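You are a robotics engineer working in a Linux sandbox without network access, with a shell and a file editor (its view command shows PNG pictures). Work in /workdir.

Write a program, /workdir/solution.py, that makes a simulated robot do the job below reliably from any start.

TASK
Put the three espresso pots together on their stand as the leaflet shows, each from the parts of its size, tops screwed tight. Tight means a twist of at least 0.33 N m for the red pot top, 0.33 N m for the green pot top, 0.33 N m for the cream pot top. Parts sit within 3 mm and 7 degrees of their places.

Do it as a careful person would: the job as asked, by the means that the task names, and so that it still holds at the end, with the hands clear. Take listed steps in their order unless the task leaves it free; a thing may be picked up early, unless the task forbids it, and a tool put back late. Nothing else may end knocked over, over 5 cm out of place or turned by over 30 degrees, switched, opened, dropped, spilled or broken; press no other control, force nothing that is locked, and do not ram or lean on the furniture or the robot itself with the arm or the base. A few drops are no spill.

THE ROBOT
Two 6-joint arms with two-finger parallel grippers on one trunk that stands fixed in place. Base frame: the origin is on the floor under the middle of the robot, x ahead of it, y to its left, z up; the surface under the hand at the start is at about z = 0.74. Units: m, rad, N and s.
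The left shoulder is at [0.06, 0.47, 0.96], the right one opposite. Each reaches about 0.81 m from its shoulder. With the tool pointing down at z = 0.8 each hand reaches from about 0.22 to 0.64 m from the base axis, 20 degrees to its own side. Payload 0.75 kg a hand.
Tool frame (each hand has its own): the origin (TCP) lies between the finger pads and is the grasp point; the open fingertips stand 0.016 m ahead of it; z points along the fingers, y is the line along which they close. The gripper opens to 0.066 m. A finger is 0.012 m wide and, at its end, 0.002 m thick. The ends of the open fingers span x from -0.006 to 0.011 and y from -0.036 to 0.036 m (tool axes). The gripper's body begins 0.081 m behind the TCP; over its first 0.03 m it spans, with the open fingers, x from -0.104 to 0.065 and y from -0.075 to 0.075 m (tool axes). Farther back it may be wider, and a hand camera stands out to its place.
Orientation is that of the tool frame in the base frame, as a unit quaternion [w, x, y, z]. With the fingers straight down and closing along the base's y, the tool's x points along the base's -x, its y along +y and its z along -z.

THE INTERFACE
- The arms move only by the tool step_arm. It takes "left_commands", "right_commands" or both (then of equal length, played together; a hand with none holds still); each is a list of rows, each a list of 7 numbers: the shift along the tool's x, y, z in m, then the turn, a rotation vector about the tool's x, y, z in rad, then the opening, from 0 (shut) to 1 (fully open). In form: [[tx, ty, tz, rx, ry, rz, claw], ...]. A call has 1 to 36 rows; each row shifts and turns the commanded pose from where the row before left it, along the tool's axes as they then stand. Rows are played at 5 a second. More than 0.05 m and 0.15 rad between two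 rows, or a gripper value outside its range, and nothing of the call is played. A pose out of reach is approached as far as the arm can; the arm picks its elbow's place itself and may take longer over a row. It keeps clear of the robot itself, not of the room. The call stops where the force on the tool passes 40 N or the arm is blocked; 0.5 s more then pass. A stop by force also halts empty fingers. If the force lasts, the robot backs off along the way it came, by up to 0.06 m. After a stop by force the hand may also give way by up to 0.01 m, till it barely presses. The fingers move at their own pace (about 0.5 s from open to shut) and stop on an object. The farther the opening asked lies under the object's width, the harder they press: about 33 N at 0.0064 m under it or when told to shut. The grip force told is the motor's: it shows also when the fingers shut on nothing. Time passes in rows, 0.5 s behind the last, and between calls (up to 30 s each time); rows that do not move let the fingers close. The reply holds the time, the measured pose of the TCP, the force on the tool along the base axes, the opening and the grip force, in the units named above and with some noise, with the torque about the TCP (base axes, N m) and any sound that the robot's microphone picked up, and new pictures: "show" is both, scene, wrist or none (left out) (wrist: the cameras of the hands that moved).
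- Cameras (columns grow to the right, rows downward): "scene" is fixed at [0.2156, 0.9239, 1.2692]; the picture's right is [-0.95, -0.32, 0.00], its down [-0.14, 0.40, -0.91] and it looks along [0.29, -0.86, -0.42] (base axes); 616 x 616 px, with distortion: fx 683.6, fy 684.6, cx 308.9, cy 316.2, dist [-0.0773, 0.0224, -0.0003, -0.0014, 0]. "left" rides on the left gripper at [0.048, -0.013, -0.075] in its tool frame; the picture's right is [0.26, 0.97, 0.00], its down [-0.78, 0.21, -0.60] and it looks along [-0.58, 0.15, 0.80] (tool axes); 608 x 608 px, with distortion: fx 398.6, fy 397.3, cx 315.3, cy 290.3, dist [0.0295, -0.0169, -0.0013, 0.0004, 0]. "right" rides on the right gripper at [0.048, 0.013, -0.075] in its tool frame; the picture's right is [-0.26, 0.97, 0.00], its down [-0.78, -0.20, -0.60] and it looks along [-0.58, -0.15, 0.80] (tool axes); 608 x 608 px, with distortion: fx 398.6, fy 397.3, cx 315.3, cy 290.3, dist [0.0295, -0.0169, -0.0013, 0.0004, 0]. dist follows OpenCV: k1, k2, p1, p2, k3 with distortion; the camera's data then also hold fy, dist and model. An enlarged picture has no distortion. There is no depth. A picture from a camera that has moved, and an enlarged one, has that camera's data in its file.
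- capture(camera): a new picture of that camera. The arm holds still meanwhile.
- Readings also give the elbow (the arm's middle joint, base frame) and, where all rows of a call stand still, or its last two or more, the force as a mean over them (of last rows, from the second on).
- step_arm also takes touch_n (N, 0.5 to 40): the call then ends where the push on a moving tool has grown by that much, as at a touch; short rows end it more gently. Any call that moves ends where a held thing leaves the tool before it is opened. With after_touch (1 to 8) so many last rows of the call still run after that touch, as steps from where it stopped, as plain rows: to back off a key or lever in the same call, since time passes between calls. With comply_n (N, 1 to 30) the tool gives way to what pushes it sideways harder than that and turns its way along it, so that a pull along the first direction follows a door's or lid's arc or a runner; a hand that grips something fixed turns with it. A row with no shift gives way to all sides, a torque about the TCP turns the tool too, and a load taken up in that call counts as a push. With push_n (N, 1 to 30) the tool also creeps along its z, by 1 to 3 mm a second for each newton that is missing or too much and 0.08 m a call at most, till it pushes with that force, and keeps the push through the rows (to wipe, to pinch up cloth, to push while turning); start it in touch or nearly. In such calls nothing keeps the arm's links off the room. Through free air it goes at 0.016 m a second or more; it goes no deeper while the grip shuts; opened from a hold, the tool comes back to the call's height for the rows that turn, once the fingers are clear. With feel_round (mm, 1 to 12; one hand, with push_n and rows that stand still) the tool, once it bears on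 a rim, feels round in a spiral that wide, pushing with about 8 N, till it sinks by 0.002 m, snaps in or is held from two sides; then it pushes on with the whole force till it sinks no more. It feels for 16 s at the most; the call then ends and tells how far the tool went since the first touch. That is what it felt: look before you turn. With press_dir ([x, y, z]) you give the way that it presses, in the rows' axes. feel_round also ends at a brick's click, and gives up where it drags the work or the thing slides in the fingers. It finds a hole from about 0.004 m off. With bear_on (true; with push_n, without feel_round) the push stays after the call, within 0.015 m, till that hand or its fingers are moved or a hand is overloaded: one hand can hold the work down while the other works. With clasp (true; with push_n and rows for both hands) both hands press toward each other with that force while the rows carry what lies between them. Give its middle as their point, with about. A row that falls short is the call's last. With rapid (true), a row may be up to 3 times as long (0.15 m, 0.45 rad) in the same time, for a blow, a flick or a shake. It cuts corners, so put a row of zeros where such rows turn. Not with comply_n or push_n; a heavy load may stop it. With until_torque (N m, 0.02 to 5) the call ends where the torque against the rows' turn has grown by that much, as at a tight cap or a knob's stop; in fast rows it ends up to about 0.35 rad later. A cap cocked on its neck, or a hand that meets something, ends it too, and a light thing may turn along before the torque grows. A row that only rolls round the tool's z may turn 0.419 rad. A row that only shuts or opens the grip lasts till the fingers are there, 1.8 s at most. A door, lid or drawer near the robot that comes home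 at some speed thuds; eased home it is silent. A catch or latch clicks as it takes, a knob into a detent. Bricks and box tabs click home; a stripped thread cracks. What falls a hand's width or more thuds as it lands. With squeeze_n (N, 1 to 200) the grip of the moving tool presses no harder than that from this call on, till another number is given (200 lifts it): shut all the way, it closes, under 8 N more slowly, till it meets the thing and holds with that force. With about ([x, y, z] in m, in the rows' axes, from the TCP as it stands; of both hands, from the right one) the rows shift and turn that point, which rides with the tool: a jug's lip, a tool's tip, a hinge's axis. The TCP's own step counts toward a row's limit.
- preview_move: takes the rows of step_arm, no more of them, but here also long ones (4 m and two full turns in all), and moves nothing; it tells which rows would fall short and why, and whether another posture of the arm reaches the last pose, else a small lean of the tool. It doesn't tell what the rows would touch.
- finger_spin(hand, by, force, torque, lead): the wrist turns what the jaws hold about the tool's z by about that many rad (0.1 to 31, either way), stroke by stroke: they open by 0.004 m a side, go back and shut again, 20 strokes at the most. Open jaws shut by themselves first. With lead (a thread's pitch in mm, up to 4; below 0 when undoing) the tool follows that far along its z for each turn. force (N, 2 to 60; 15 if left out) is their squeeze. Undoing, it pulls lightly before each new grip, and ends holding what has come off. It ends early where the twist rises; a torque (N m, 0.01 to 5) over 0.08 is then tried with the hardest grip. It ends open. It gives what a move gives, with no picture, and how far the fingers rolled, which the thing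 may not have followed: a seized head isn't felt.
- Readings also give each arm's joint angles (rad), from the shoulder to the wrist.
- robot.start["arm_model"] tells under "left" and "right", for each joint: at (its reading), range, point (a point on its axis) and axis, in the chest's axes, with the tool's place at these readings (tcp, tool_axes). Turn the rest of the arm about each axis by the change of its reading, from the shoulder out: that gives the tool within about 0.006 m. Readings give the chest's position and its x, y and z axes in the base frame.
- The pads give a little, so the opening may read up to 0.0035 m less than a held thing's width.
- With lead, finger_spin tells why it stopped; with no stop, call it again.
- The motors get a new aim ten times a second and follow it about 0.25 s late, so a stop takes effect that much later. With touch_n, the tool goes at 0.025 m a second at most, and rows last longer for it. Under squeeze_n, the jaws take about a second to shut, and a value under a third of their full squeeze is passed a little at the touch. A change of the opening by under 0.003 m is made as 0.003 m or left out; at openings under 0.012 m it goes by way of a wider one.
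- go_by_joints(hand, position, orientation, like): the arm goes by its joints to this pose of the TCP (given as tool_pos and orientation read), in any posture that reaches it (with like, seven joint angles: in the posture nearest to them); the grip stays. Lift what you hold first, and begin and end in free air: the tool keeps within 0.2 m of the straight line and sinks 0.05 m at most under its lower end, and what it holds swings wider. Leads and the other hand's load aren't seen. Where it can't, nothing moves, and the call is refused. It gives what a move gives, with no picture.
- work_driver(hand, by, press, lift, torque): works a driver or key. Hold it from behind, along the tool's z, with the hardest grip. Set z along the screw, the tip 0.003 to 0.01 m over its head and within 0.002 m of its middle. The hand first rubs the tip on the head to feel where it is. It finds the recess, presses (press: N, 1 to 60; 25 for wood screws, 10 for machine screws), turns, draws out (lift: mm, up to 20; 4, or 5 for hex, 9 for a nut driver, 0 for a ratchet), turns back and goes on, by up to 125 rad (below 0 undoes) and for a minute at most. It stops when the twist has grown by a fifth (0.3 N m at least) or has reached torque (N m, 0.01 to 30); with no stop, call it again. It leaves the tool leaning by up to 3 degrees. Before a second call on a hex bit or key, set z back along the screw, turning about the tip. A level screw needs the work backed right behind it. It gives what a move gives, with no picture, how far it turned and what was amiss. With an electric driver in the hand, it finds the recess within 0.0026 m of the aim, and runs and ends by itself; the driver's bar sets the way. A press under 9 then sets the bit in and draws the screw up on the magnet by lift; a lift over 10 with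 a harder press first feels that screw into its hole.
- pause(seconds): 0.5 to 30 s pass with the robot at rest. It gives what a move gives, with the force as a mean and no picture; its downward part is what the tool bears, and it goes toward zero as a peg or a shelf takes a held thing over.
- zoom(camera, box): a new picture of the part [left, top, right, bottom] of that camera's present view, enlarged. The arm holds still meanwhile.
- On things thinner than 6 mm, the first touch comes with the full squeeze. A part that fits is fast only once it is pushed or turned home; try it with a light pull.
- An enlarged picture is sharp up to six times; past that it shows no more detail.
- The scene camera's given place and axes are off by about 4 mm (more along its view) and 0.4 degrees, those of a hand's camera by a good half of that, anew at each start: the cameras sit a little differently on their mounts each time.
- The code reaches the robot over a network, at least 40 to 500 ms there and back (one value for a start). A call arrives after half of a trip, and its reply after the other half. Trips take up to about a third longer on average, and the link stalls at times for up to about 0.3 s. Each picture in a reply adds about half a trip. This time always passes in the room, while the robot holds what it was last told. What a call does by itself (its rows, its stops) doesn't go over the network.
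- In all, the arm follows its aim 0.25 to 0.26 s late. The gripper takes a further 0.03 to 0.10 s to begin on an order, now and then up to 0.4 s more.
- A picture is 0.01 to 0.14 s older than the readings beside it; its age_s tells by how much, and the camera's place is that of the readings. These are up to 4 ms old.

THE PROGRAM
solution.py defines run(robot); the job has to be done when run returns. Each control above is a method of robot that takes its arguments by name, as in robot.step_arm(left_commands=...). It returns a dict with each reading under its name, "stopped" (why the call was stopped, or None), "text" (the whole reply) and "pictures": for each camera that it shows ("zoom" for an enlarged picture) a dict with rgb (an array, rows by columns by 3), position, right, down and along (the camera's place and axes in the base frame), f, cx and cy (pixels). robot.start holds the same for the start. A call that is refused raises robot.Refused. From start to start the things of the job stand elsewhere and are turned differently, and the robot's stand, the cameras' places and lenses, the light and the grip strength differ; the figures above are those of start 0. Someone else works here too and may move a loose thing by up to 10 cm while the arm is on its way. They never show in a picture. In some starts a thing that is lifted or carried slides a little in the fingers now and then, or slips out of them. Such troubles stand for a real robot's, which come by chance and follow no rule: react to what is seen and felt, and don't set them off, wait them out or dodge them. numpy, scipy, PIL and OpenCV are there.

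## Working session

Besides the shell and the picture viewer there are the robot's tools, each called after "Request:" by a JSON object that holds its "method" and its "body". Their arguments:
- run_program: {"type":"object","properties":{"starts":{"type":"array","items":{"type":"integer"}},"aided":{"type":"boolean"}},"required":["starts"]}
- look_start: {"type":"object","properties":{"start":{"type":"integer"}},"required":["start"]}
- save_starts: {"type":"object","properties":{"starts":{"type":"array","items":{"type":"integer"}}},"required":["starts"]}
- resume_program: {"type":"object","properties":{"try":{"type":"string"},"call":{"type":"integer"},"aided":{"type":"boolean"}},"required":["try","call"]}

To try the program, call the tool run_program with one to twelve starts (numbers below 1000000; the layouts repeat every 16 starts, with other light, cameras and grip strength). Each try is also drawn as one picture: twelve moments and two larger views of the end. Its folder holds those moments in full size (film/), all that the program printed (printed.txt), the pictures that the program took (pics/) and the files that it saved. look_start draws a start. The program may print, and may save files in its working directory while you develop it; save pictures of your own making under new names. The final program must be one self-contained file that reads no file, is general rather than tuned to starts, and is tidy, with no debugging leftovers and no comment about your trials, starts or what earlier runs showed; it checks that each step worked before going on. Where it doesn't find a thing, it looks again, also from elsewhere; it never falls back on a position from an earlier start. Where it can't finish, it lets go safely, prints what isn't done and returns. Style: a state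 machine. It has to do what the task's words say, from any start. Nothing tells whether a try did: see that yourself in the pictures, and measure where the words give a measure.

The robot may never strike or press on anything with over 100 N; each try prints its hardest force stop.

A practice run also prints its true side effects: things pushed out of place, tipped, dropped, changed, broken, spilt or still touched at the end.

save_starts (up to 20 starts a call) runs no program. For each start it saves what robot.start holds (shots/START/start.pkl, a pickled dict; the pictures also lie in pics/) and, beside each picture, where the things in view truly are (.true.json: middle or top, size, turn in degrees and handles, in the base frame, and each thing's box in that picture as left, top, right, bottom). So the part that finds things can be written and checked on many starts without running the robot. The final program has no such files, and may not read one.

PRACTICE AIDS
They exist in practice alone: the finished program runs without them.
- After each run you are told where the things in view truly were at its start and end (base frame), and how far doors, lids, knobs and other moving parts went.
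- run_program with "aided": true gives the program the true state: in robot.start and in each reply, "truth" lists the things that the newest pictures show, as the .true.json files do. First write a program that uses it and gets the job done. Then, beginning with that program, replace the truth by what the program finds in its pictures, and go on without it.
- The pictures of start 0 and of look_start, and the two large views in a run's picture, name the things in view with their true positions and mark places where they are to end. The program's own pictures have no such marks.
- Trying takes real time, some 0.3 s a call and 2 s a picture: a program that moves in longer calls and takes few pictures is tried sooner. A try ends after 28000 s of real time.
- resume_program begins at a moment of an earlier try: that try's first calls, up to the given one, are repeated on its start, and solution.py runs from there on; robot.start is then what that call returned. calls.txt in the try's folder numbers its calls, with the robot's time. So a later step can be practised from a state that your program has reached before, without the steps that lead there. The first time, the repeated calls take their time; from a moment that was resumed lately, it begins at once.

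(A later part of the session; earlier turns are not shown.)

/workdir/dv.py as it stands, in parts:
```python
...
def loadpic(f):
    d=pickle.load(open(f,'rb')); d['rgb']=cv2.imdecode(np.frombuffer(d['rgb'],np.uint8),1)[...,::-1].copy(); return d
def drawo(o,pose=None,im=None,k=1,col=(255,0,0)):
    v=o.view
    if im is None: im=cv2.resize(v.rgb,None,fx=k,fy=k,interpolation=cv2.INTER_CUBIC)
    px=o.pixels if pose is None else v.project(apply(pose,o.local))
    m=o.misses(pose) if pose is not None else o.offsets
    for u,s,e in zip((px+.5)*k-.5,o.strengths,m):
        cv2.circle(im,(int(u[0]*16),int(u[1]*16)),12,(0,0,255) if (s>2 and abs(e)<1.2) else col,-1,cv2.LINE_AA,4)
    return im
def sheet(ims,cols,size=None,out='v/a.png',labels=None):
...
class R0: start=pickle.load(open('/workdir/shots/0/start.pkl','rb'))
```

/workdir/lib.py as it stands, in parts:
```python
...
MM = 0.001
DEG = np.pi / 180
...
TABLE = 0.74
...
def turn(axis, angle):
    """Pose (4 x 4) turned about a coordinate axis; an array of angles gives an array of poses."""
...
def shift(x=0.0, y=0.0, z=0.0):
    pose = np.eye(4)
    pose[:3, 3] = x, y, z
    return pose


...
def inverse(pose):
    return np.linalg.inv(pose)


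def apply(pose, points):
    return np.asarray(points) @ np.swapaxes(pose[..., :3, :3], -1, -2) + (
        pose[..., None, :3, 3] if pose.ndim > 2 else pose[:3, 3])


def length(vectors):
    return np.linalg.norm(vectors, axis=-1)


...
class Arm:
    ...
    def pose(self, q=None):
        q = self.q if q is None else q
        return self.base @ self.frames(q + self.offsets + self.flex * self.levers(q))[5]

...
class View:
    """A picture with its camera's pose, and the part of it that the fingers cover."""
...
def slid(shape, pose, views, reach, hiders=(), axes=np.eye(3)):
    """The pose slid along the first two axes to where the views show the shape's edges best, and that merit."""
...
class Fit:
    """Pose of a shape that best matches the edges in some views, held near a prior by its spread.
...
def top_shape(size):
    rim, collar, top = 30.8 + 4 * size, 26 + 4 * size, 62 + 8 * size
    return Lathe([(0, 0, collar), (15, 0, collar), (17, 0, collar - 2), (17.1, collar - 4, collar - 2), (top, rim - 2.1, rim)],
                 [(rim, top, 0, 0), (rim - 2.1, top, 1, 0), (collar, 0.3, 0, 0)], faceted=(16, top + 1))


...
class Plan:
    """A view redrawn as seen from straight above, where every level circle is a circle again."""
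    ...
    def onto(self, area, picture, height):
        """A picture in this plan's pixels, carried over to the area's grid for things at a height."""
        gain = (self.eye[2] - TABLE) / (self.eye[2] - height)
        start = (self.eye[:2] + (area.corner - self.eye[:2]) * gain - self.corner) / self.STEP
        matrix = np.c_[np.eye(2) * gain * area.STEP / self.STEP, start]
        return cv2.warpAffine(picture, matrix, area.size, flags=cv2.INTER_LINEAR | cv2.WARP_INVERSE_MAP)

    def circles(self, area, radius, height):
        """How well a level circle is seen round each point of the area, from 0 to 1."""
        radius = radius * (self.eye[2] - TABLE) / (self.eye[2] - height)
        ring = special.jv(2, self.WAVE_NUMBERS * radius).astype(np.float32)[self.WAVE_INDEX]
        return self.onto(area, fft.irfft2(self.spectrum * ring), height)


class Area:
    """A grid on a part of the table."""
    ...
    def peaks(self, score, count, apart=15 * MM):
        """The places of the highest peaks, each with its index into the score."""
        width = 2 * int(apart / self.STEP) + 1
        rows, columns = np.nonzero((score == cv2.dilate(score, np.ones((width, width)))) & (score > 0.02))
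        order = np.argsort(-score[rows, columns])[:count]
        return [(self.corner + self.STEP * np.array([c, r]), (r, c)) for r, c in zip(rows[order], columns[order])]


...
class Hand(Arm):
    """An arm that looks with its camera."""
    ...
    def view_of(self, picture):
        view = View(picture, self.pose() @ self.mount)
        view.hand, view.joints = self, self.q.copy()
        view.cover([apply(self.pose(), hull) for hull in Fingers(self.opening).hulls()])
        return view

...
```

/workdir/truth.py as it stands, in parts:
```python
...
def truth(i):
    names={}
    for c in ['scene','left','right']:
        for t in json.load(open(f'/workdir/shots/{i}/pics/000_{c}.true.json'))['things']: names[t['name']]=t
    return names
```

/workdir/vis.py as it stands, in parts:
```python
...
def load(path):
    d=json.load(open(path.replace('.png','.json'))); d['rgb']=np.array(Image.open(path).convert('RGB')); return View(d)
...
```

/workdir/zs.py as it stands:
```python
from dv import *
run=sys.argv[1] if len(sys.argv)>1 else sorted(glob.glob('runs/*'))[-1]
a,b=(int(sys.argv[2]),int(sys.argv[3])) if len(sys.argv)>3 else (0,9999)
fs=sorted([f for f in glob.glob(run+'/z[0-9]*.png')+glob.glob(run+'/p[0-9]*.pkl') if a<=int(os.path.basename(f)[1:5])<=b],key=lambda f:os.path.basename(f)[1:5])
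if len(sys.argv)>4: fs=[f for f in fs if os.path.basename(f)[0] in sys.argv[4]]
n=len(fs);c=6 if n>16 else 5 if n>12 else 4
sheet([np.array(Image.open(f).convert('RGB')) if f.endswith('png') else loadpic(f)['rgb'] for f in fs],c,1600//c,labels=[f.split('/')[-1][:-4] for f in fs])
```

Request:
{"method": "run_program", "body": {"starts": [16,17,18,19,20,21,22,23], "aided": true}}

```text
start 16: the program ran to its end; ended at 105 s after 60 calls; force stops 0; side effects: none; picture: runs/037_start16/film.png
truly, at the start (base frame, m): pot stand middle [0.471, -0.042, 0.749], turned -71.0 degrees; small pot boiler middle [0.518, 0.223, 0.773], turned -152.0 degrees; small coffee basket middle [0.712, -0.334, 0.763], turned -54.0 degrees; small gasket middle [0.459, -0.348, 0.757], turned -91.0 degrees; small filter disc middle [0.377, -0.434, 0.757], turned -91.0 degrees; red pot lid middle [0.564, -0.542, 0.756], turned -92.0 degrees; medium pot boiler middle [0.761, 0.249, 0.769], turned 99.0 degrees; medium coffee basket middle [0.712, -0.418, 0.767], turned 77.0 degrees; medium gasket middle [0.457, -0.436, 0.757], turned -91.0 degrees; medium filter disc middle [0.38, -0.258, 0.757], turned -91.0 degrees; green pot lid middle [0.414, -0.554, 0.756], turned 140.0 degrees; large pot boiler middle [0.358, 0.27, 0.781], turned -4.0 degrees; large coffee basket middle [0.755, -0.571, 0.771], turned 111.0 degrees; large gasket middle [0.46, -0.26, 0.757], turned -91.0 degrees; large filter disc middle [0.379, -0.346, 0.757], turned -91.0 degrees; cream pot lid middle [0.541, -0.349, 0.764], turned -91.0 degrees
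truly, at the end (base frame, m): pot stand middle [0.471, -0.042, 0.749], turned -71.0 degrees; small pot boiler middle [0.518, 0.223, 0.773], turned -152.0 degrees; small coffee basket middle [0.712, -0.334, 0.763], turned -54.0 degrees; small gasket middle [0.459, -0.348, 0.757], turned -91.0 degrees; small filter disc middle [0.377, -0.434, 0.757], turned -91.0 degrees; red pot lid middle [0.564, -0.542, 0.756], turned -92.0 degrees; medium pot boiler middle [0.761, 0.249, 0.769], turned 99.0 degrees; medium coffee basket middle [0.712, -0.418, 0.767], turned 77.0 degrees; medium gasket middle [0.457, -0.436, 0.757], turned -91.0 degrees; medium filter disc middle [0.38, -0.258, 0.757], turned -91.0 degrees; green pot lid middle [0.414, -0.554, 0.756], turned 140.0 degrees; large pot boiler middle [0.358, 0.27, 0.781], turned -4.0 degrees; large coffee basket middle [0.755, -0.571, 0.771], turned 111.0 degrees; large gasket middle [0.46, -0.26, 0.757], turned -91.0 degrees; large filter disc middle [0.379, -0.346, 0.757], turned -91.0 degrees; cream pot lid middle [0.541, -0.349, 0.764], turned -91.0 degrees
mount True mount True 0.86 0.88 0.86 0.88 -- 0.88 0.85 0.87 0.86 0.87 0.88 0.86 -- 0.88 0.90 0.89 resid 0.32

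start 17: the program ran to its end; ended at 107 s after 60 calls; force stops 0; side effects: none; picture: runs/037_start17/film.png
truly, at the start (base frame, m): pot stand middle [0.419, 0.131, 0.749], turned -86.0 degrees; small pot boiler middle [0.452, 0.428, 0.773], turned -165.0 degrees; small coffee basket middle [0.583, -0.025, 0.763], turned -112.0 degrees; small gasket middle [0.408, -0.16, 0.757], turned -90.0 degrees; small filter disc middle [0.328, -0.248, 0.757], turned -90.0 degrees; red pot lid middle [0.49, -0.072, 0.764], turned -90.0 degrees; medium pot boiler middle [0.555, 0.395, 0.777], turned -90.0 degrees; medium coffee basket middle [0.542, -0.332, 0.767], turned 104.0 degrees; medium gasket middle [0.408, -0.248, 0.757], turned -90.0 degrees; medium filter disc middle [0.328, -0.072, 0.757], turned -90.0 degrees; green pot lid middle [0.698, -0.132, 0.756], turned 84.0 degrees; large pot boiler middle [0.296, 0.357, 0.781], turned 41.0 degrees; large coffee basket middle [0.451, -0.35, 0.771], turned -92.0 degrees; large gasket middle [0.408, -0.072, 0.757], turned -90.0 degrees; large filter disc middle [0.328, -0.16, 0.757], turned -90.0 degrees; cream pot lid middle [0.49, -0.16, 0.764], turned -90.0 degrees
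truly, at the end (base frame, m): pot stand middle [0.419, 0.131, 0.749], turned -86.0 degrees; small pot boiler middle [0.452, 0.428, 0.773], turned -165.0 degrees; small coffee basket middle [0.583, -0.025, 0.763], turned -112.0 degrees; small gasket middle [0.408, -0.16, 0.757], turned -90.0 degrees; small filter disc middle [0.328, -0.248, 0.757], turned -90.0 degrees; red pot lid middle [0.49, -0.072, 0.764], turned -90.0 degrees; medium pot boiler middle [0.555, 0.395, 0.777], turned -90.0 degrees; medium coffee basket middle [0.542, -0.332, 0.767], turned 104.0 degrees; medium gasket middle [0.408, -0.248, 0.757], turned -90.0 degrees; medium filter disc middle [0.328, -0.072, 0.757], turned -90.0 degrees; green pot lid middle [0.698, -0.132, 0.756], turned 84.0 degrees; large pot boiler middle [0.296, 0.357, 0.781], turned 41.0 degrees; large coffee basket middle [0.451, -0.35, 0.771], turned -92.0 degrees; large gasket middle [0.408, -0.072, 0.757], turned -90.0 degrees; large filter disc middle [0.328, -0.16, 0.757], turned -90.0 degrees; cream pot lid middle [0.49, -0.16, 0.764], turned -90.0 degrees
mount True mount True 0.77 0.89 0.86 0.89 -- 0.86 0.86 0.85 0.80 0.87 0.85 0.89 -- 0.90 0.88 0.85 resid 0.36

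start 18: the program ran to its end; ended at 106 s after 60 calls; force stops 0; side effects: none; picture: runs/037_start18/film.png
truly, at the start (base frame, m): pot stand middle [0.449, 0.027, 0.749], turned -26.0 degrees; small pot boiler middle [0.785, 0.303, 0.765], turned 101.0 degrees; small coffee basket middle [0.661, -0.317, 0.763], turned 37.0 degrees; small gasket middle [0.396, -0.289, 0.757], turned -94.0 degrees; small filter disc middle [0.31, -0.371, 0.757], turned -94.0 degrees; red pot lid middle [0.503, -0.199, 0.764], turned -164.0 degrees; medium pot boiler middle [0.553, 0.332, 0.777], turned 174.0 degrees; medium coffee basket middle [0.558, -0.3, 0.777], turned -94.0 degrees; medium gasket middle [0.39, -0.376, 0.757], turned -94.0 degrees; medium filter disc middle [0.323, -0.195, 0.757], turned -94.0 degrees; green pot lid middle [0.696, -0.536, 0.756], turned -64.0 degrees; large pot boiler middle [0.377, 0.282, 0.781], turned 1.0 degrees; large coffee basket middle [0.514, -0.535, 0.771], turned -150.0 degrees; large gasket middle [0.403, -0.201, 0.757], turned -94.0 degrees; large filter disc middle [0.317, -0.283, 0.757], turned -94.0 degrees; cream pot lid middle [0.478, -0.294, 0.764], turned -94.0 degrees
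truly, at the end (base frame, m): pot stand middle [0.449, 0.027, 0.749], turned -26.0 degrees; small pot boiler middle [0.785, 0.303, 0.765], turned 101.0 degrees; small coffee basket middle [0.661, -0.317, 0.763], turned 37.0 degrees; small gasket middle [0.396, -0.289, 0.757], turned -94.0 degrees; small filter disc middle [0.31, -0.371, 0.757], turned -94.0 degrees; red pot lid middle [0.503, -0.199, 0.764], turned -164.0 degrees; medium pot boiler middle [0.553, 0.332, 0.777], turned 174.0 degrees; medium coffee basket middle [0.558, -0.3, 0.777], turned -94.0 degrees; medium gasket middle [0.39, -0.376, 0.757], turned -94.0 degrees; medium filter disc middle [0.323, -0.195, 0.757], turned -94.0 degrees; green pot lid middle [0.696, -0.536, 0.756], turned -64.0 degrees; large pot boiler middle [0.377, 0.282, 0.781], turned 1.0 degrees; large coffee basket middle [0.514, -0.535, 0.771], turned -150.0 degrees; large gasket middle [0.403, -0.201, 0.757], turned -94.0 degrees; large filter disc middle [0.317, -0.283, 0.757], turned -94.0 degrees; cream pot lid middle [0.478, -0.294, 0.764], turned -94.0 degrees
mount True mount True 0.80 0.84 0.81 0.82 -- 0.89 0.81 0.87 0.82 0.88 0.90 0.87 -- 0.89 0.85 0.87 resid 0.40

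start 19: the program ran to its end; ended at 110 s after 60 calls; force stops 0; side effects: none; picture: runs/037_start19/film.png
truly, at the start (base frame, m): pot stand middle [0.475, 0.012, 0.749], turned 176.0 degrees; small pot boiler middle [0.402, 0.219, 0.773], turned 91.0 degrees; small coffee basket middle [0.312, -0.188, 0.763], turned 176.0 degrees; small gasket middle [0.408, -0.36, 0.757], turned -90.0 degrees; small filter disc middle [0.328, -0.448, 0.757], turned -90.0 degrees; red pot lid middle [0.286, -0.056, 0.756], turned 70.0 degrees; medium pot boiler middle [0.647, 0.209, 0.769], turned -113.0 degrees; medium coffee basket middle [0.627, -0.371, 0.767], turned 170.0 degrees; medium gasket middle [0.408, -0.448, 0.757], turned -90.0 degrees; medium filter disc middle [0.328, -0.272, 0.757], turned -90.0 degrees; green pot lid middle [0.505, -0.574, 0.756], turned -41.0 degrees; large pot boiler middle [0.296, 0.226, 0.781], turned 36.0 degrees; large coffee basket middle [0.57, -0.448, 0.78], turned -90.0 degrees; large gasket middle [0.408, -0.272, 0.757], turned -90.0 degrees; large filter disc middle [0.328, -0.36, 0.757], turned -90.0 degrees; cream pot lid middle [0.49, -0.36, 0.764], turned -90.0 degrees
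truly, at the end (base frame, m): pot stand middle [0.475, 0.012, 0.749], turned 176.0 degrees; small pot boiler middle [0.402, 0.219, 0.773], turned 91.0 degrees; small coffee basket middle [0.312, -0.188, 0.763], turned 176.0 degrees; small gasket middle [0.408, -0.36, 0.757], turned -90.0 degrees; small filter disc middle [0.328, -0.448, 0.757], turned -90.0 degrees; red pot lid middle [0.286, -0.056, 0.756], turned 70.0 degrees; medium pot boiler middle [0.647, 0.209, 0.769], turned -113.0 degrees; medium coffee basket middle [0.627, -0.371, 0.767], turned 170.0 degrees; medium gasket middle [0.408, -0.448, 0.757], turned -90.0 degrees; medium filter disc middle [0.328, -0.272, 0.757], turned -90.0 degrees; green pot lid middle [0.505, -0.574, 0.756], turned -41.0 degrees; large pot boiler middle [0.296, 0.226, 0.781], turned 36.0 degrees; large coffee basket middle [0.57, -0.448, 0.78], turned -90.0 degrees; large gasket middle [0.408, -0.272, 0.757], turned -90.0 degrees; large filter disc middle [0.328, -0.36, 0.757], turned -90.0 degrees; cream pot lid middle [0.49, -0.36, 0.764], turned -90.0 degrees
mount True mount True 0.75 0.82 0.84 0.85 -- 0.87 0.88 0.88 0.70 0.84 0.85 0.77 -- 0.81 0.81 0.84 resid 0.53

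start 20: the program ran to its end; ended at 103 s after 60 calls; force stops 0; side effects: none; picture: runs/037_start20/film.png
truly, at the start (base frame, m): pot stand middle [0.475, -0.082, 0.749], turned 2.0 degrees; small pot boiler middle [0.523, 0.1, 0.765], turned -14.0 degrees; small coffee basket middle [0.642, -0.295, 0.763], turned 116.0 degrees; small gasket middle [0.408, -0.36, 0.757], turned -90.0 degrees; small filter disc middle [0.328, -0.448, 0.757], turned -90.0 degrees; red pot lid middle [0.72, -0.384, 0.756], turned -50.0 degrees; medium pot boiler middle [0.701, 0.246, 0.769], turned -121.0 degrees; medium coffee basket middle [0.454, -0.537, 0.767], turned -38.0 degrees; medium gasket middle [0.408, -0.448, 0.757], turned -90.0 degrees; medium filter disc middle [0.328, -0.272, 0.757], turned -90.0 degrees; green pot lid middle [0.49, -0.448, 0.764], turned -90.0 degrees; large pot boiler middle [0.295, 0.089, 0.773], turned 1.0 degrees; large coffee basket middle [0.644, -0.54, 0.771], turned -9.0 degrees; large gasket middle [0.408, -0.272, 0.757], turned -90.0 degrees; large filter disc middle [0.328, -0.36, 0.757], turned -90.0 degrees; cream pot lid middle [0.49, -0.36, 0.764], turned -90.0 degrees
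truly, at the end (base frame, m): pot stand middle [0.475, -0.082, 0.749], turned 2.0 degrees; small pot boiler middle [0.523, 0.1, 0.765], turned -14.0 degrees; small coffee basket middle [0.642, -0.295, 0.763], turned 116.0 degrees; small gasket middle [0.408, -0.36, 0.757], turned -90.0 degrees; small filter disc middle [0.328, -0.448, 0.757], turned -90.0 degrees; red pot lid middle [0.72, -0.384, 0.756], turned -50.0 degrees; medium pot boiler middle [0.701, 0.246, 0.769], turned -121.0 degrees; medium coffee basket middle [0.454, -0.537, 0.767], turned -38.0 degrees; medium gasket middle [0.408, -0.448, 0.757], turned -90.0 degrees; medium filter disc middle [0.328, -0.272, 0.757], turned -90.0 degrees; green pot lid middle [0.49, -0.448, 0.764], turned -90.0 degrees; large pot boiler middle [0.295, 0.089, 0.773], turned 1.0 degrees; large coffee basket middle [0.644, -0.54, 0.771], turned -9.0 degrees; large gasket middle [0.408, -0.272, 0.757], turned -90.0 degrees; large filter disc middle [0.328, -0.36, 0.757], turned -90.0 degrees; cream pot lid middle [0.49, -0.36, 0.764], turned -90.0 degrees
mount True mount True 0.86 0.80 0.87 0.85 -- 0.76 0.86 0.87 0.77 0.87 0.89 0.81 -- 0.82 0.81 0.86 resid 0.42

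start 21: the program ran to its end; ended at 101 s after 60 calls; force stops 0; side effects: none; picture: runs/037_start21/film.png
truly, at the start (base frame, m): pot stand middle [0.474, 0.049, 0.749], turned -95.0 degrees; small pot boiler middle [0.465, 0.283, 0.773], turned -66.0 degrees; small coffee basket middle [0.651, -0.269, 0.763], turned -38.0 degrees; small gasket middle [0.408, -0.26, 0.757], turned -90.0 degrees; small filter disc middle [0.328, -0.348, 0.757], turned -90.0 degrees; red pot lid middle [0.529, -0.398, 0.763], turned 79.0 degrees; medium pot boiler middle [0.577, 0.264, 0.775], turned -101.0 degrees; medium coffee basket middle [0.557, -0.128, 0.759], turned 1.0 degrees; medium gasket middle [0.408, -0.348, 0.757], turned -90.0 degrees; medium filter disc middle [0.328, -0.172, 0.757], turned -90.0 degrees; green pot lid middle [0.338, -0.446, 0.756], turned 111.0 degrees; large pot boiler middle [0.315, 0.302, 0.781], turned 145.0 degrees; large coffee basket middle [0.747, -0.334, 0.771], turned -179.0 degrees; large gasket middle [0.408, -0.172, 0.757], turned -90.0 degrees; large filter disc middle [0.328, -0.26, 0.757], turned -90.0 degrees; cream pot lid middle [0.49, -0.26, 0.764], turned -90.0 degrees
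truly, at the end (base frame, m): pot stand middle [0.474, 0.049, 0.749], turned -95.0 degrees; small pot boiler middle [0.465, 0.283, 0.773], turned -66.0 degrees; small coffee basket middle [0.651, -0.269, 0.763], turned -38.0 degrees; small gasket middle [0.408, -0.26, 0.757], turned -90.0 degrees; small filter disc middle [0.328, -0.348, 0.757], turned -90.0 degrees; red pot lid middle [0.529, -0.398, 0.763], turned 79.0 degrees; medium pot boiler middle [0.577, 0.264, 0.775], turned -101.0 degrees; medium coffee basket middle [0.557, -0.128, 0.759], turned 1.0 degrees; medium gasket middle [0.408, -0.348, 0.757], turned -90.0 degrees; medium filter disc middle [0.328, -0.172, 0.757], turned -90.0 degrees; green pot lid middle [0.338, -0.446, 0.756], turned 111.0 degrees; large pot boiler middle [0.315, 0.302, 0.781], turned 145.0 degrees; large coffee basket middle [0.747, -0.334, 0.771], turned -179.0 degrees; large gasket middle [0.408, -0.172, 0.757], turned -90.0 degrees; large filter disc middle [0.328, -0.26, 0.757], turned -90.0 degrees; cream pot lid middle [0.49, -0.26, 0.764], turned -90.0 degrees
mount True mount True 0.83 0.91 0.86 0.88 -- 0.84 0.85 0.85 0.79 0.86 0.83 0.87 -- 0.91 0.85 0.80 resid 0.37

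start 22: the program ran to its end; ended at 106 s after 60 calls; force stops 0; side effects: none; picture: runs/037_start22/film.png
truly, at the start (base frame, m): pot stand middle [0.556, -0.052, 0.749], turned 94.0 degrees; small pot boiler middle [0.497, 0.152, 0.773], turned -92.0 degrees; small coffee basket middle [0.704, -0.402, 0.763], turned 66.0 degrees; small gasket middle [0.458, -0.41, 0.757], turned -90.0 degrees; small filter disc middle [0.378, -0.498, 0.757], turned -90.0 degrees; red pot lid middle [0.54, -0.322, 0.764], turned -90.0 degrees; medium pot boiler middle [0.598, 0.166, 0.777], turned 63.0 degrees; medium coffee basket middle [0.62, -0.41, 0.777], turned -90.0 degrees; medium gasket middle [0.458, -0.498, 0.757], turned -90.0 degrees; medium filter disc middle [0.378, -0.322, 0.757], turned -90.0 degrees; green pot lid middle [0.637, -0.632, 0.756], turned 87.0 degrees; large pot boiler middle [0.377, 0.177, 0.781], turned -178.0 degrees; large coffee basket middle [0.439, -0.61, 0.771], turned -132.0 degrees; large gasket middle [0.458, -0.322, 0.757], turned -90.0 degrees; large filter disc middle [0.378, -0.41, 0.757], turned -90.0 degrees; cream pot lid middle [0.54, -0.41, 0.764], turned -90.0 degrees
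truly, at the end (base frame, m): pot stand middle [0.556, -0.052, 0.749], turned 94.0 degrees; small pot boiler middle [0.497, 0.152, 0.773], turned -92.0 degrees; small coffee basket middle [0.704, -0.402, 0.763], turned 66.0 degrees; small gasket middle [0.458, -0.41, 0.757], turned -90.0 degrees; small filter disc middle [0.378, -0.498, 0.757], turned -90.0 degrees; red pot lid middle [0.54, -0.322, 0.764], turned -90.0 degrees; medium pot boiler middle [0.598, 0.166, 0.777], turned 63.0 degrees; medium coffee basket middle [0.62, -0.41, 0.777], turned -90.0 degrees; medium gasket middle [0.458, -0.498, 0.757], turned -90.0 degrees; medium filter disc middle [0.378, -0.322, 0.757], turned -90.0 degrees; green pot lid middle [0.637, -0.632, 0.756], turned 87.0 degrees; large pot boiler middle [0.377, 0.177, 0.781], turned -178.0 degrees; large coffee basket middle [0.439, -0.61, 0.771], turned -132.0 degrees; large gasket middle [0.458, -0.322, 0.757], turned -90.0 degrees; large filter disc middle [0.378, -0.41, 0.757], turned -90.0 degrees; cream pot lid middle [0.54, -0.41, 0.764], turned -90.0 degrees
mount True mount True 0.77 0.76 0.82 0.80 -- 0.79 0.79 0.84 0.77 0.81 0.82 0.81 -- 0.74 0.85 0.82 resid 0.44

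start 23: the program ran to its end; ended at 102 s after 60 calls; force stops 0; side effects: none; picture: runs/037_start23/film.png
truly, at the start (base frame, m): pot stand middle [0.587, 0.068, 0.749], turned -70.0 degrees; small pot boiler middle [0.549, 0.276, 0.773], turned -168.0 degrees; small coffee basket middle [0.754, -0.205, 0.763], turned 137.0 degrees; small gasket middle [0.508, -0.26, 0.757], turned -90.0 degrees; small filter disc middle [0.428, -0.348, 0.757], turned -90.0 degrees; red pot lid middle [0.59, -0.172, 0.764], turned -90.0 degrees; medium pot boiler middle [0.647, 0.305, 0.777], turned -96.0 degrees; medium coffee basket middle [0.746, -0.285, 0.767], turned 83.0 degrees; medium gasket middle [0.508, -0.348, 0.757], turned -90.0 degrees; medium filter disc middle [0.428, -0.172, 0.757], turned -90.0 degrees; green pot lid middle [0.495, -0.462, 0.756], turned 25.0 degrees; large pot boiler middle [0.422, 0.36, 0.781], turned 70.0 degrees; large coffee basket middle [0.732, -0.462, 0.771], turned -20.0 degrees; large gasket middle [0.508, -0.172, 0.757], turned -90.0 degrees; large filter disc middle [0.428, -0.26, 0.757], turned -90.0 degrees; cream pot lid middle [0.59, -0.26, 0.764], turned -90.0 degrees
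truly, at the end (base frame, m): pot stand middle [0.587, 0.068, 0.749], turned -70.0 degrees; small pot boiler middle [0.549, 0.276, 0.773], turned -168.0 degrees; small coffee basket middle [0.754, -0.205, 0.763], turned 137.0 degrees; small gasket middle [0.508, -0.26, 0.757], turned -90.0 degrees; small filter disc middle [0.428, -0.348, 0.757], turned -90.0 degrees; red pot lid middle [0.59, -0.172, 0.764], turned -90.0 degrees; medium pot boiler middle [0.647, 0.305, 0.777], turned -96.0 degrees; medium coffee basket middle [0.746, -0.285, 0.767], turned 83.0 degrees; medium gasket middle [0.508, -0.348, 0.757], turned -90.0 degrees; medium filter disc middle [0.428, -0.172, 0.757], turned -90.0 degrees; green pot lid middle [0.495, -0.462, 0.756], turned 25.0 degrees; large pot boiler middle [0.422, 0.36, 0.781], turned 70.0 degrees; large coffee basket middle [0.732, -0.462, 0.771], turned -20.0 degrees; large gasket middle [0.508, -0.172, 0.757], turned -90.0 degrees; large filter disc middle [0.428, -0.26, 0.757], turned -90.0 degrees; cream pot lid middle [0.59, -0.26, 0.764], turned -90.0 degrees
mount True mount True 0.62 0.69 0.49 0.46 -- 0.67 0.73 0.80 0.75 0.83 0.80 0.72 -- 0.80 0.69 0.80 resid 0.84
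```

```bash
cd /workdir; python3 - <<'E'
import json
T={}
for l in open('runs/037_start21/log.jsonl'):
    d=json.loads(l)
    for t in d.get('truth',[]) or []: T[t['name']]=t
for n,t in T.items():
    if not any(k in n for k in('gasket','disc')): print(n,{k:v for k,v in t.items() if k not in('name','box','boxes')})
E
python3 zs.py runs/037_start23 0 999; ls runs/037_start23
```

```text
pot stand {'centre': [0.474, 0.049, 0.749], 'size': [0.25, 0.217, 0.018], 'yaw': -95.0, 'tilt': 0, 'foot_top_z': [0.74, 0.758]}
small pot boiler {'centre': [0.465, 0.283, 0.773], 'size': [0.061, 0.064, 0.05], 'yaw': -66.0, 'tilt': 0, 'foot_top_z': [0.748, 0.798]}
small coffee basket {'centre': [0.651, -0.269, 0.763], 'size': [0.044, 0.044, 0.046], 'yaw': -38.0, 'tilt': 0, 'foot_top_z': [0.74, 0.786]}
red pot lid {'centre': [0.529, -0.398, 0.763], 'size': [0.062, 0.059, 0.033], 'yaw': 79.0, 'tilt': 16, 'foot_top_z': [0.737, 0.788]}
medium pot boiler {'centre': [0.577, 0.264, 0.775], 'size': [0.068, 0.072, 0.058], 'yaw': -101.0, 'tilt': 11, 'foot_top_z': [0.738, 0.811]}
medium coffee basket {'centre': [0.557, -0.128, 0.759], 'size': [0.052, 0.052, 0.054], 'yaw': 1.0, 'tilt': 75, 'foot_top_z': [0.717, 0.801]}
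green pot lid {'centre': [0.338, -0.446, 0.756], 'size': [0.07, 0.067, 0.033], 'yaw': 111.0, 'tilt': 0, 'foot_top_z': [0.74, 0.773]}
large pot boiler {'centre': [0.315, 0.302, 0.781], 'size': [0.076, 0.08, 0.066], 'yaw': 145.0, 'tilt': 0, 'foot_top_z': [0.748, 0.814]}
large coffee basket {'centre': [0.747, -0.334, 0.771], 'size': [0.06, 0.06, 0.062], 'yaw': -179.0, 'tilt': 0, 'foot_top_z': [0.74, 0.802]}
cream pot lid {'centre': [0.49, -0.26, 0.764], 'size': [0.078, 0.074, 0.033], 'yaw': -90.0, 'tilt': 0, 'foot_top_z': [0.748, 0.781]}
cal.pkl
calls.txt
film
film.png
lag.jsonl
log.jsonl
p0008_left.pkl
p0010_left.pkl
p0012_left.pkl
p0014_left.pkl
p0016_left.pkl
p0018_left.pkl
p0020_left.pkl
p0022_left.pkl
p0024_left.pkl
p0026_left.pkl
p0028_left.pkl
p0030_left.pkl
p0032_left.pkl
p0035_right.pkl
p0037_right.pkl
p0039_right.pkl
p0041_right.pkl
p0043_right.pkl
p0045_right.pkl
p0047_right.pkl
p0049_right.pkl
p0051_right.pkl
p0053_right.pkl
p0055_right.pkl
p0057_right.pkl
p0059_right.pkl
pics
printed.txt
solution.py
truth.pkl
```

View /workdir/v/a.png

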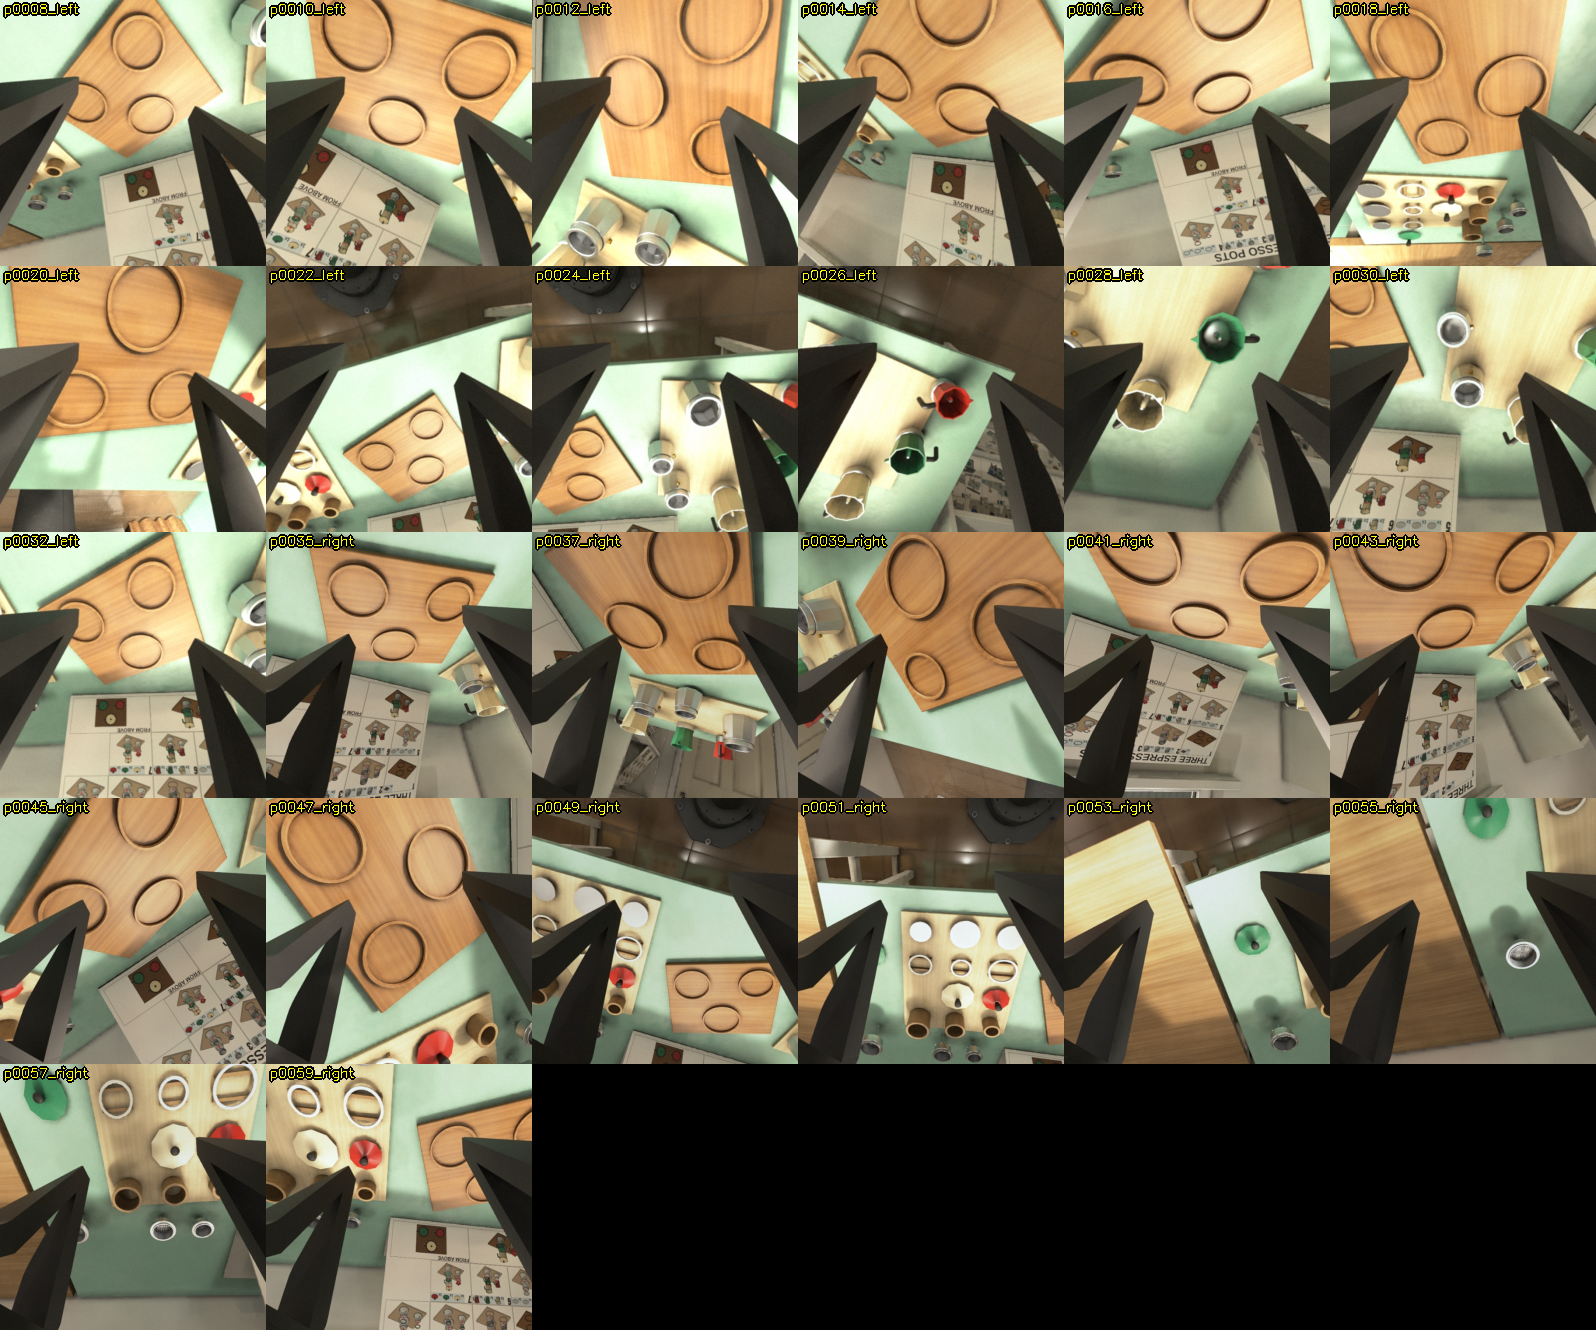

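```bash
cd /workdir; cat > sv.py <<'E'
from dv import *
import time
SZ={'small':0,'medium':1,'large':2,'red':0,'green':1,'cream':2}
SHAPES=dict(boiler=boiler_shape,basket=basket_shape,gasket=gasket_shape,disc=disc_shape,top=top_shape,lid=lid_shape)
def loadrun(run):
    """views re-posed with the final calibration, truth in the calibrated frame"""
    cal=pickle.load(open(run+'/cal.pkl','rb')); H={}
    for s in('left','right'):
        h=H[s]=Hand(R0,s); h.offsets,h.flex,h.base,h.mount,h.sightings=cal[s]
    V=[]
    for f in sorted(glob.glob(run+'/p[0-9]*.pkl')):
        p=loadpic(f); h=H[p['side']]; h.q=p['q']; h.opening=p['opening']; v=h.view_of(p); v.name=os.path.basename(f)[1:5]; V.append(v)
    L=[v for v in V if v.hand.side=='left']; R=[v for v in V if v.hand.side=='right']
    T=pickle.load(open(run+'/truth.pkl','rb')); st=T['pot stand']
    G=cal['stand']@inverse(shift(*st['centre'][:2],TABLE)@turn(Z,st['yaw']*DEG))
    tr={(n.split()[-1],SZ[n.split()[0]]):dict(t,c=apply(G,t['centre'])) for n,t in T.items() if n!='pot stand'}
    return L[-6:]+R[-6:],L[:-6]+R[:-6],cal['stand'],tr
E
cat > t_ring.py <<'E'
from sv import *
for run in sorted(glob.glob('runs/037*'))[int(sys.argv[1]):int(sys.argv[2])]:
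    V,C,stand,tr=loadrun(run); t0=time.time()
    plans=[Plan(v) for v in V]; area=Area(np.array([.2,-.75]),np.array([.9,.7])); out=''
    for kind in SHAPES:
        out+=' | '+kind
        for k in range(3):
            sh=SHAPES[kind](k); maps=[]
            for lift in(0,4,8,12,15,18):
                tot=0;n=1
                for r,z,*_ in sh.rims[:2 if kind in('boiler','basket','gasket') else 1]:
                    r*=.97 if kind in('top','lid') else 1
                    for p in plans:
                        tot=tot+p.circles(area,r*MM,TABLE+(z+lift)*MM); n=n+p.onto(area,p.shown,TABLE+(z+lift)*MM)
                maps.append(tot/n)
            S=np.max(maps,0); pk=area.peaks(S,30)
            if (kind,k) in tr:
                d=[length(p-tr[kind,k]['c'][:2]) for p,_ in pk]; i=int(np.argmin(d))
                out+=' %d:%.2f/%.0f%s'%(i,S[pk[i][1]],d[i]*1e3,'t' if tr[kind,k]['tilt'] else '')
            else: out+=' %.2f,%.2f'%(S[pk[0][1]],S[pk[1][1]])
    print(run[-2:],'%.0fs'%(time.time()-t0),out,flush=True)
E
(python3 t_ring.py 0 4 > /tmp/a.txt & python3 t_ring.py 4 8 > /tmp/b.txt; wait; cat /tmp/a.txt /tmp/b.txt)
```

```text
16 9s  | boiler 2:0.62/1 2:0.62/2 9:0.48/1 | basket 3:0.56/4 6:0.44/3 2:0.55/7 | gasket 4:0.64/2 3:0.75/4 2:0.77/9 | disc 6:0.44/2 2:0.54/3 6:0.51/6 | top 0.84,0.54 0.64,0.61 0.59,0.42 | lid 0:0.69/3 5:0.55/4 1:0.67/3
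17 9s  | boiler 0:0.86/9 1:0.81/0 2:0.65/2 | basket 1:0.75/1 3:0.57/5 4:0.55/5 | gasket 0:0.83/3 1:0.71/3 0:0.80/2 | disc 2:0.59/4 4:0.44/2 2:0.57/3 | top 0.61,0.57 0.63,0.61 0.74,0.50 | lid 0:0.68/1 1:0.56/3 0:0.68/2
18 9s  | boiler 13:0.40/2 4:0.61/1 1:0.66/3 | basket 5:0.43/3 1:0.78/1 1:0.66/3 | gasket 0:0.76/2 0:0.80/2 1:0.75/4 | disc 2:0.61/1 0:0.63/3 1:0.67/0 | top 0.56,0.52 0.51,0.45 0.45,0.36 | lid 0:0.72/2 3:0.52/3 1:0.59/6
19 9s  | boiler 3:0.55/7 7:0.49/2 1:0.72/2 | basket 0:0.64/1 0:0.83/1 0:0.78/2 | gasket 0:0.84/2 2:0.63/1 0:0.74/1 | disc 1:0.57/0 2:0.60/1 0:0.73/0 | top 0.74,0.60 0.48,0.44 0.47,0.42 | lid 1:0.61/1 3:0.52/1 2:0.63/2
20 9s  | boiler 0:0.85/1 3:0.61/4 2:0.57/3 | basket 3:0.53/2 0:0.82/3 0:0.58/3 | gasket 0:0.87/0 2:0.62/2 2:0.74/1 | disc 1:0.55/1 1:0.63/1 0:0.74/1 | top 0.50,0.48 0.38,0.35 0.43,0.35 | lid 1:0.73/2 1:0.63/2 0:0.64/2
21 9s  | boiler 4:0.49/3 0:0.58/5t 2:0.61/0 | basket 0:0.64/5 28:0.30/105t 2:0.55/6 | gasket 0:0.69/3 0:0.67/4 2:0.62/5 | disc 0:0.66/5 1:0.57/4 0:0.53/4 | top 0.53,0.49 0.46,0.46 0.49,0.48 | lid 1:0.51/7t 0:0.58/5 4:0.44/3
22 8s  | boiler 0:0.86/2 4:0.61/15 6:0.60/2 | basket 0:0.85/1 1:0.80/0 2:0.76/2 | gasket 1:0.91/0 2:0.64/2 1:0.81/2 | disc 2:0.58/2 3:0.56/1 0:1.21/1 | top 0.65,0.59 0.62,0.50 0.44,0.43 | lid 2:0.62/1 6:0.50/2 4:0.55/1
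23 8s  | boiler 0:0.75/2 0:0.69/1 10:0.44/2 | basket 0:0.69/2 1:0.61/7 0:0.76/6 | gasket 0:0.76/5 0:0.93/6 1:0.63/3 | disc 2:0.50/5 7:0.39/4 6:0.45/5 | top 0.62,0.57 0.54,0.45 0.41,0.41 | lid 0:0.67/2 3:0.58/6 2:0.59/4
```

```bash
cd /workdir; cat > t_top.py <<'E'
from sv import *
ims=[]
for f,k,c in(('runs/034_start0/p0464_left.pkl',2,(.53,-.024,.815)),):
    p=loadpic(f); v=View(p,p['pose']); sh=top_shape(k)
    P=max((slid(sh,shift(*c)@turn(Z,a),[v],.02) for a in(0,.157,.314,.471)),key=lambda f:f[1])[0]
    F=Fit(sh,P,(.005,.005,.005,.03,.03,.3),[v],np.array([2,1.5,1,.6,.5])*MM); print(F.support,F.pose[:3,3]); ims.append(drawo(F.outlines[0],F.pose,k=1.3))
V,C,stand,tr=loadrun('runs/037_start23')
for v in V:
    if v.name in('0028','0057'): ims.append(cv2.resize(v.rgb,None,fx=1.3,fy=1.3,interpolation=cv2.INTER_CUBIC))
sheet(ims,3)
E
python3 t_top.py; ls runs/029_start0/*.pkl runs/021_start0/*.pkl
```

```text
0.31320961670512365 [ 0.534 -0.028  0.816]
runs/021_start0/ck0376.pkl
runs/021_start0/ck0382.pkl
runs/021_start0/ck0398.pkl
runs/021_start0/p0359_left.pkl
runs/021_start0/p0373_left.pkl
runs/021_start0/p0374_right.pkl
runs/021_start0/p0376_right.pkl
runs/021_start0/p0382_right.pkl
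runs/021_start0/p0384_right.pkl
runs/021_start0/p0386_right.pkl
runs/021_start0/p0388_right.pkl
runs/021_start0/p0390_right.pkl
runs/021_start0/p0392_right.pkl
runs/021_start0/p0394_right.pkl
runs/021_start0/p0396_right.pkl
runs/021_start0/p0398_right.pkl
runs/029_start0/ck0437.pkl
runs/029_start0/p0359_left.pkl
runs/029_start0/p0374_left.pkl
runs/029_start0/p0378_left.pkl
runs/029_start0/p0382_left.pkl
runs/029_start0/p0394_left.pkl
runs/029_start0/p0401_left.pkl
runs/029_start0/p0405_left.pkl
runs/029_start0/p0409_left.pkl
runs/029_start0/p0422_left.pkl
runs/029_start0/p0429_left.pkl
runs/029_start0/p0433_left.pkl
runs/029_start0/p0437_left.pkl
```

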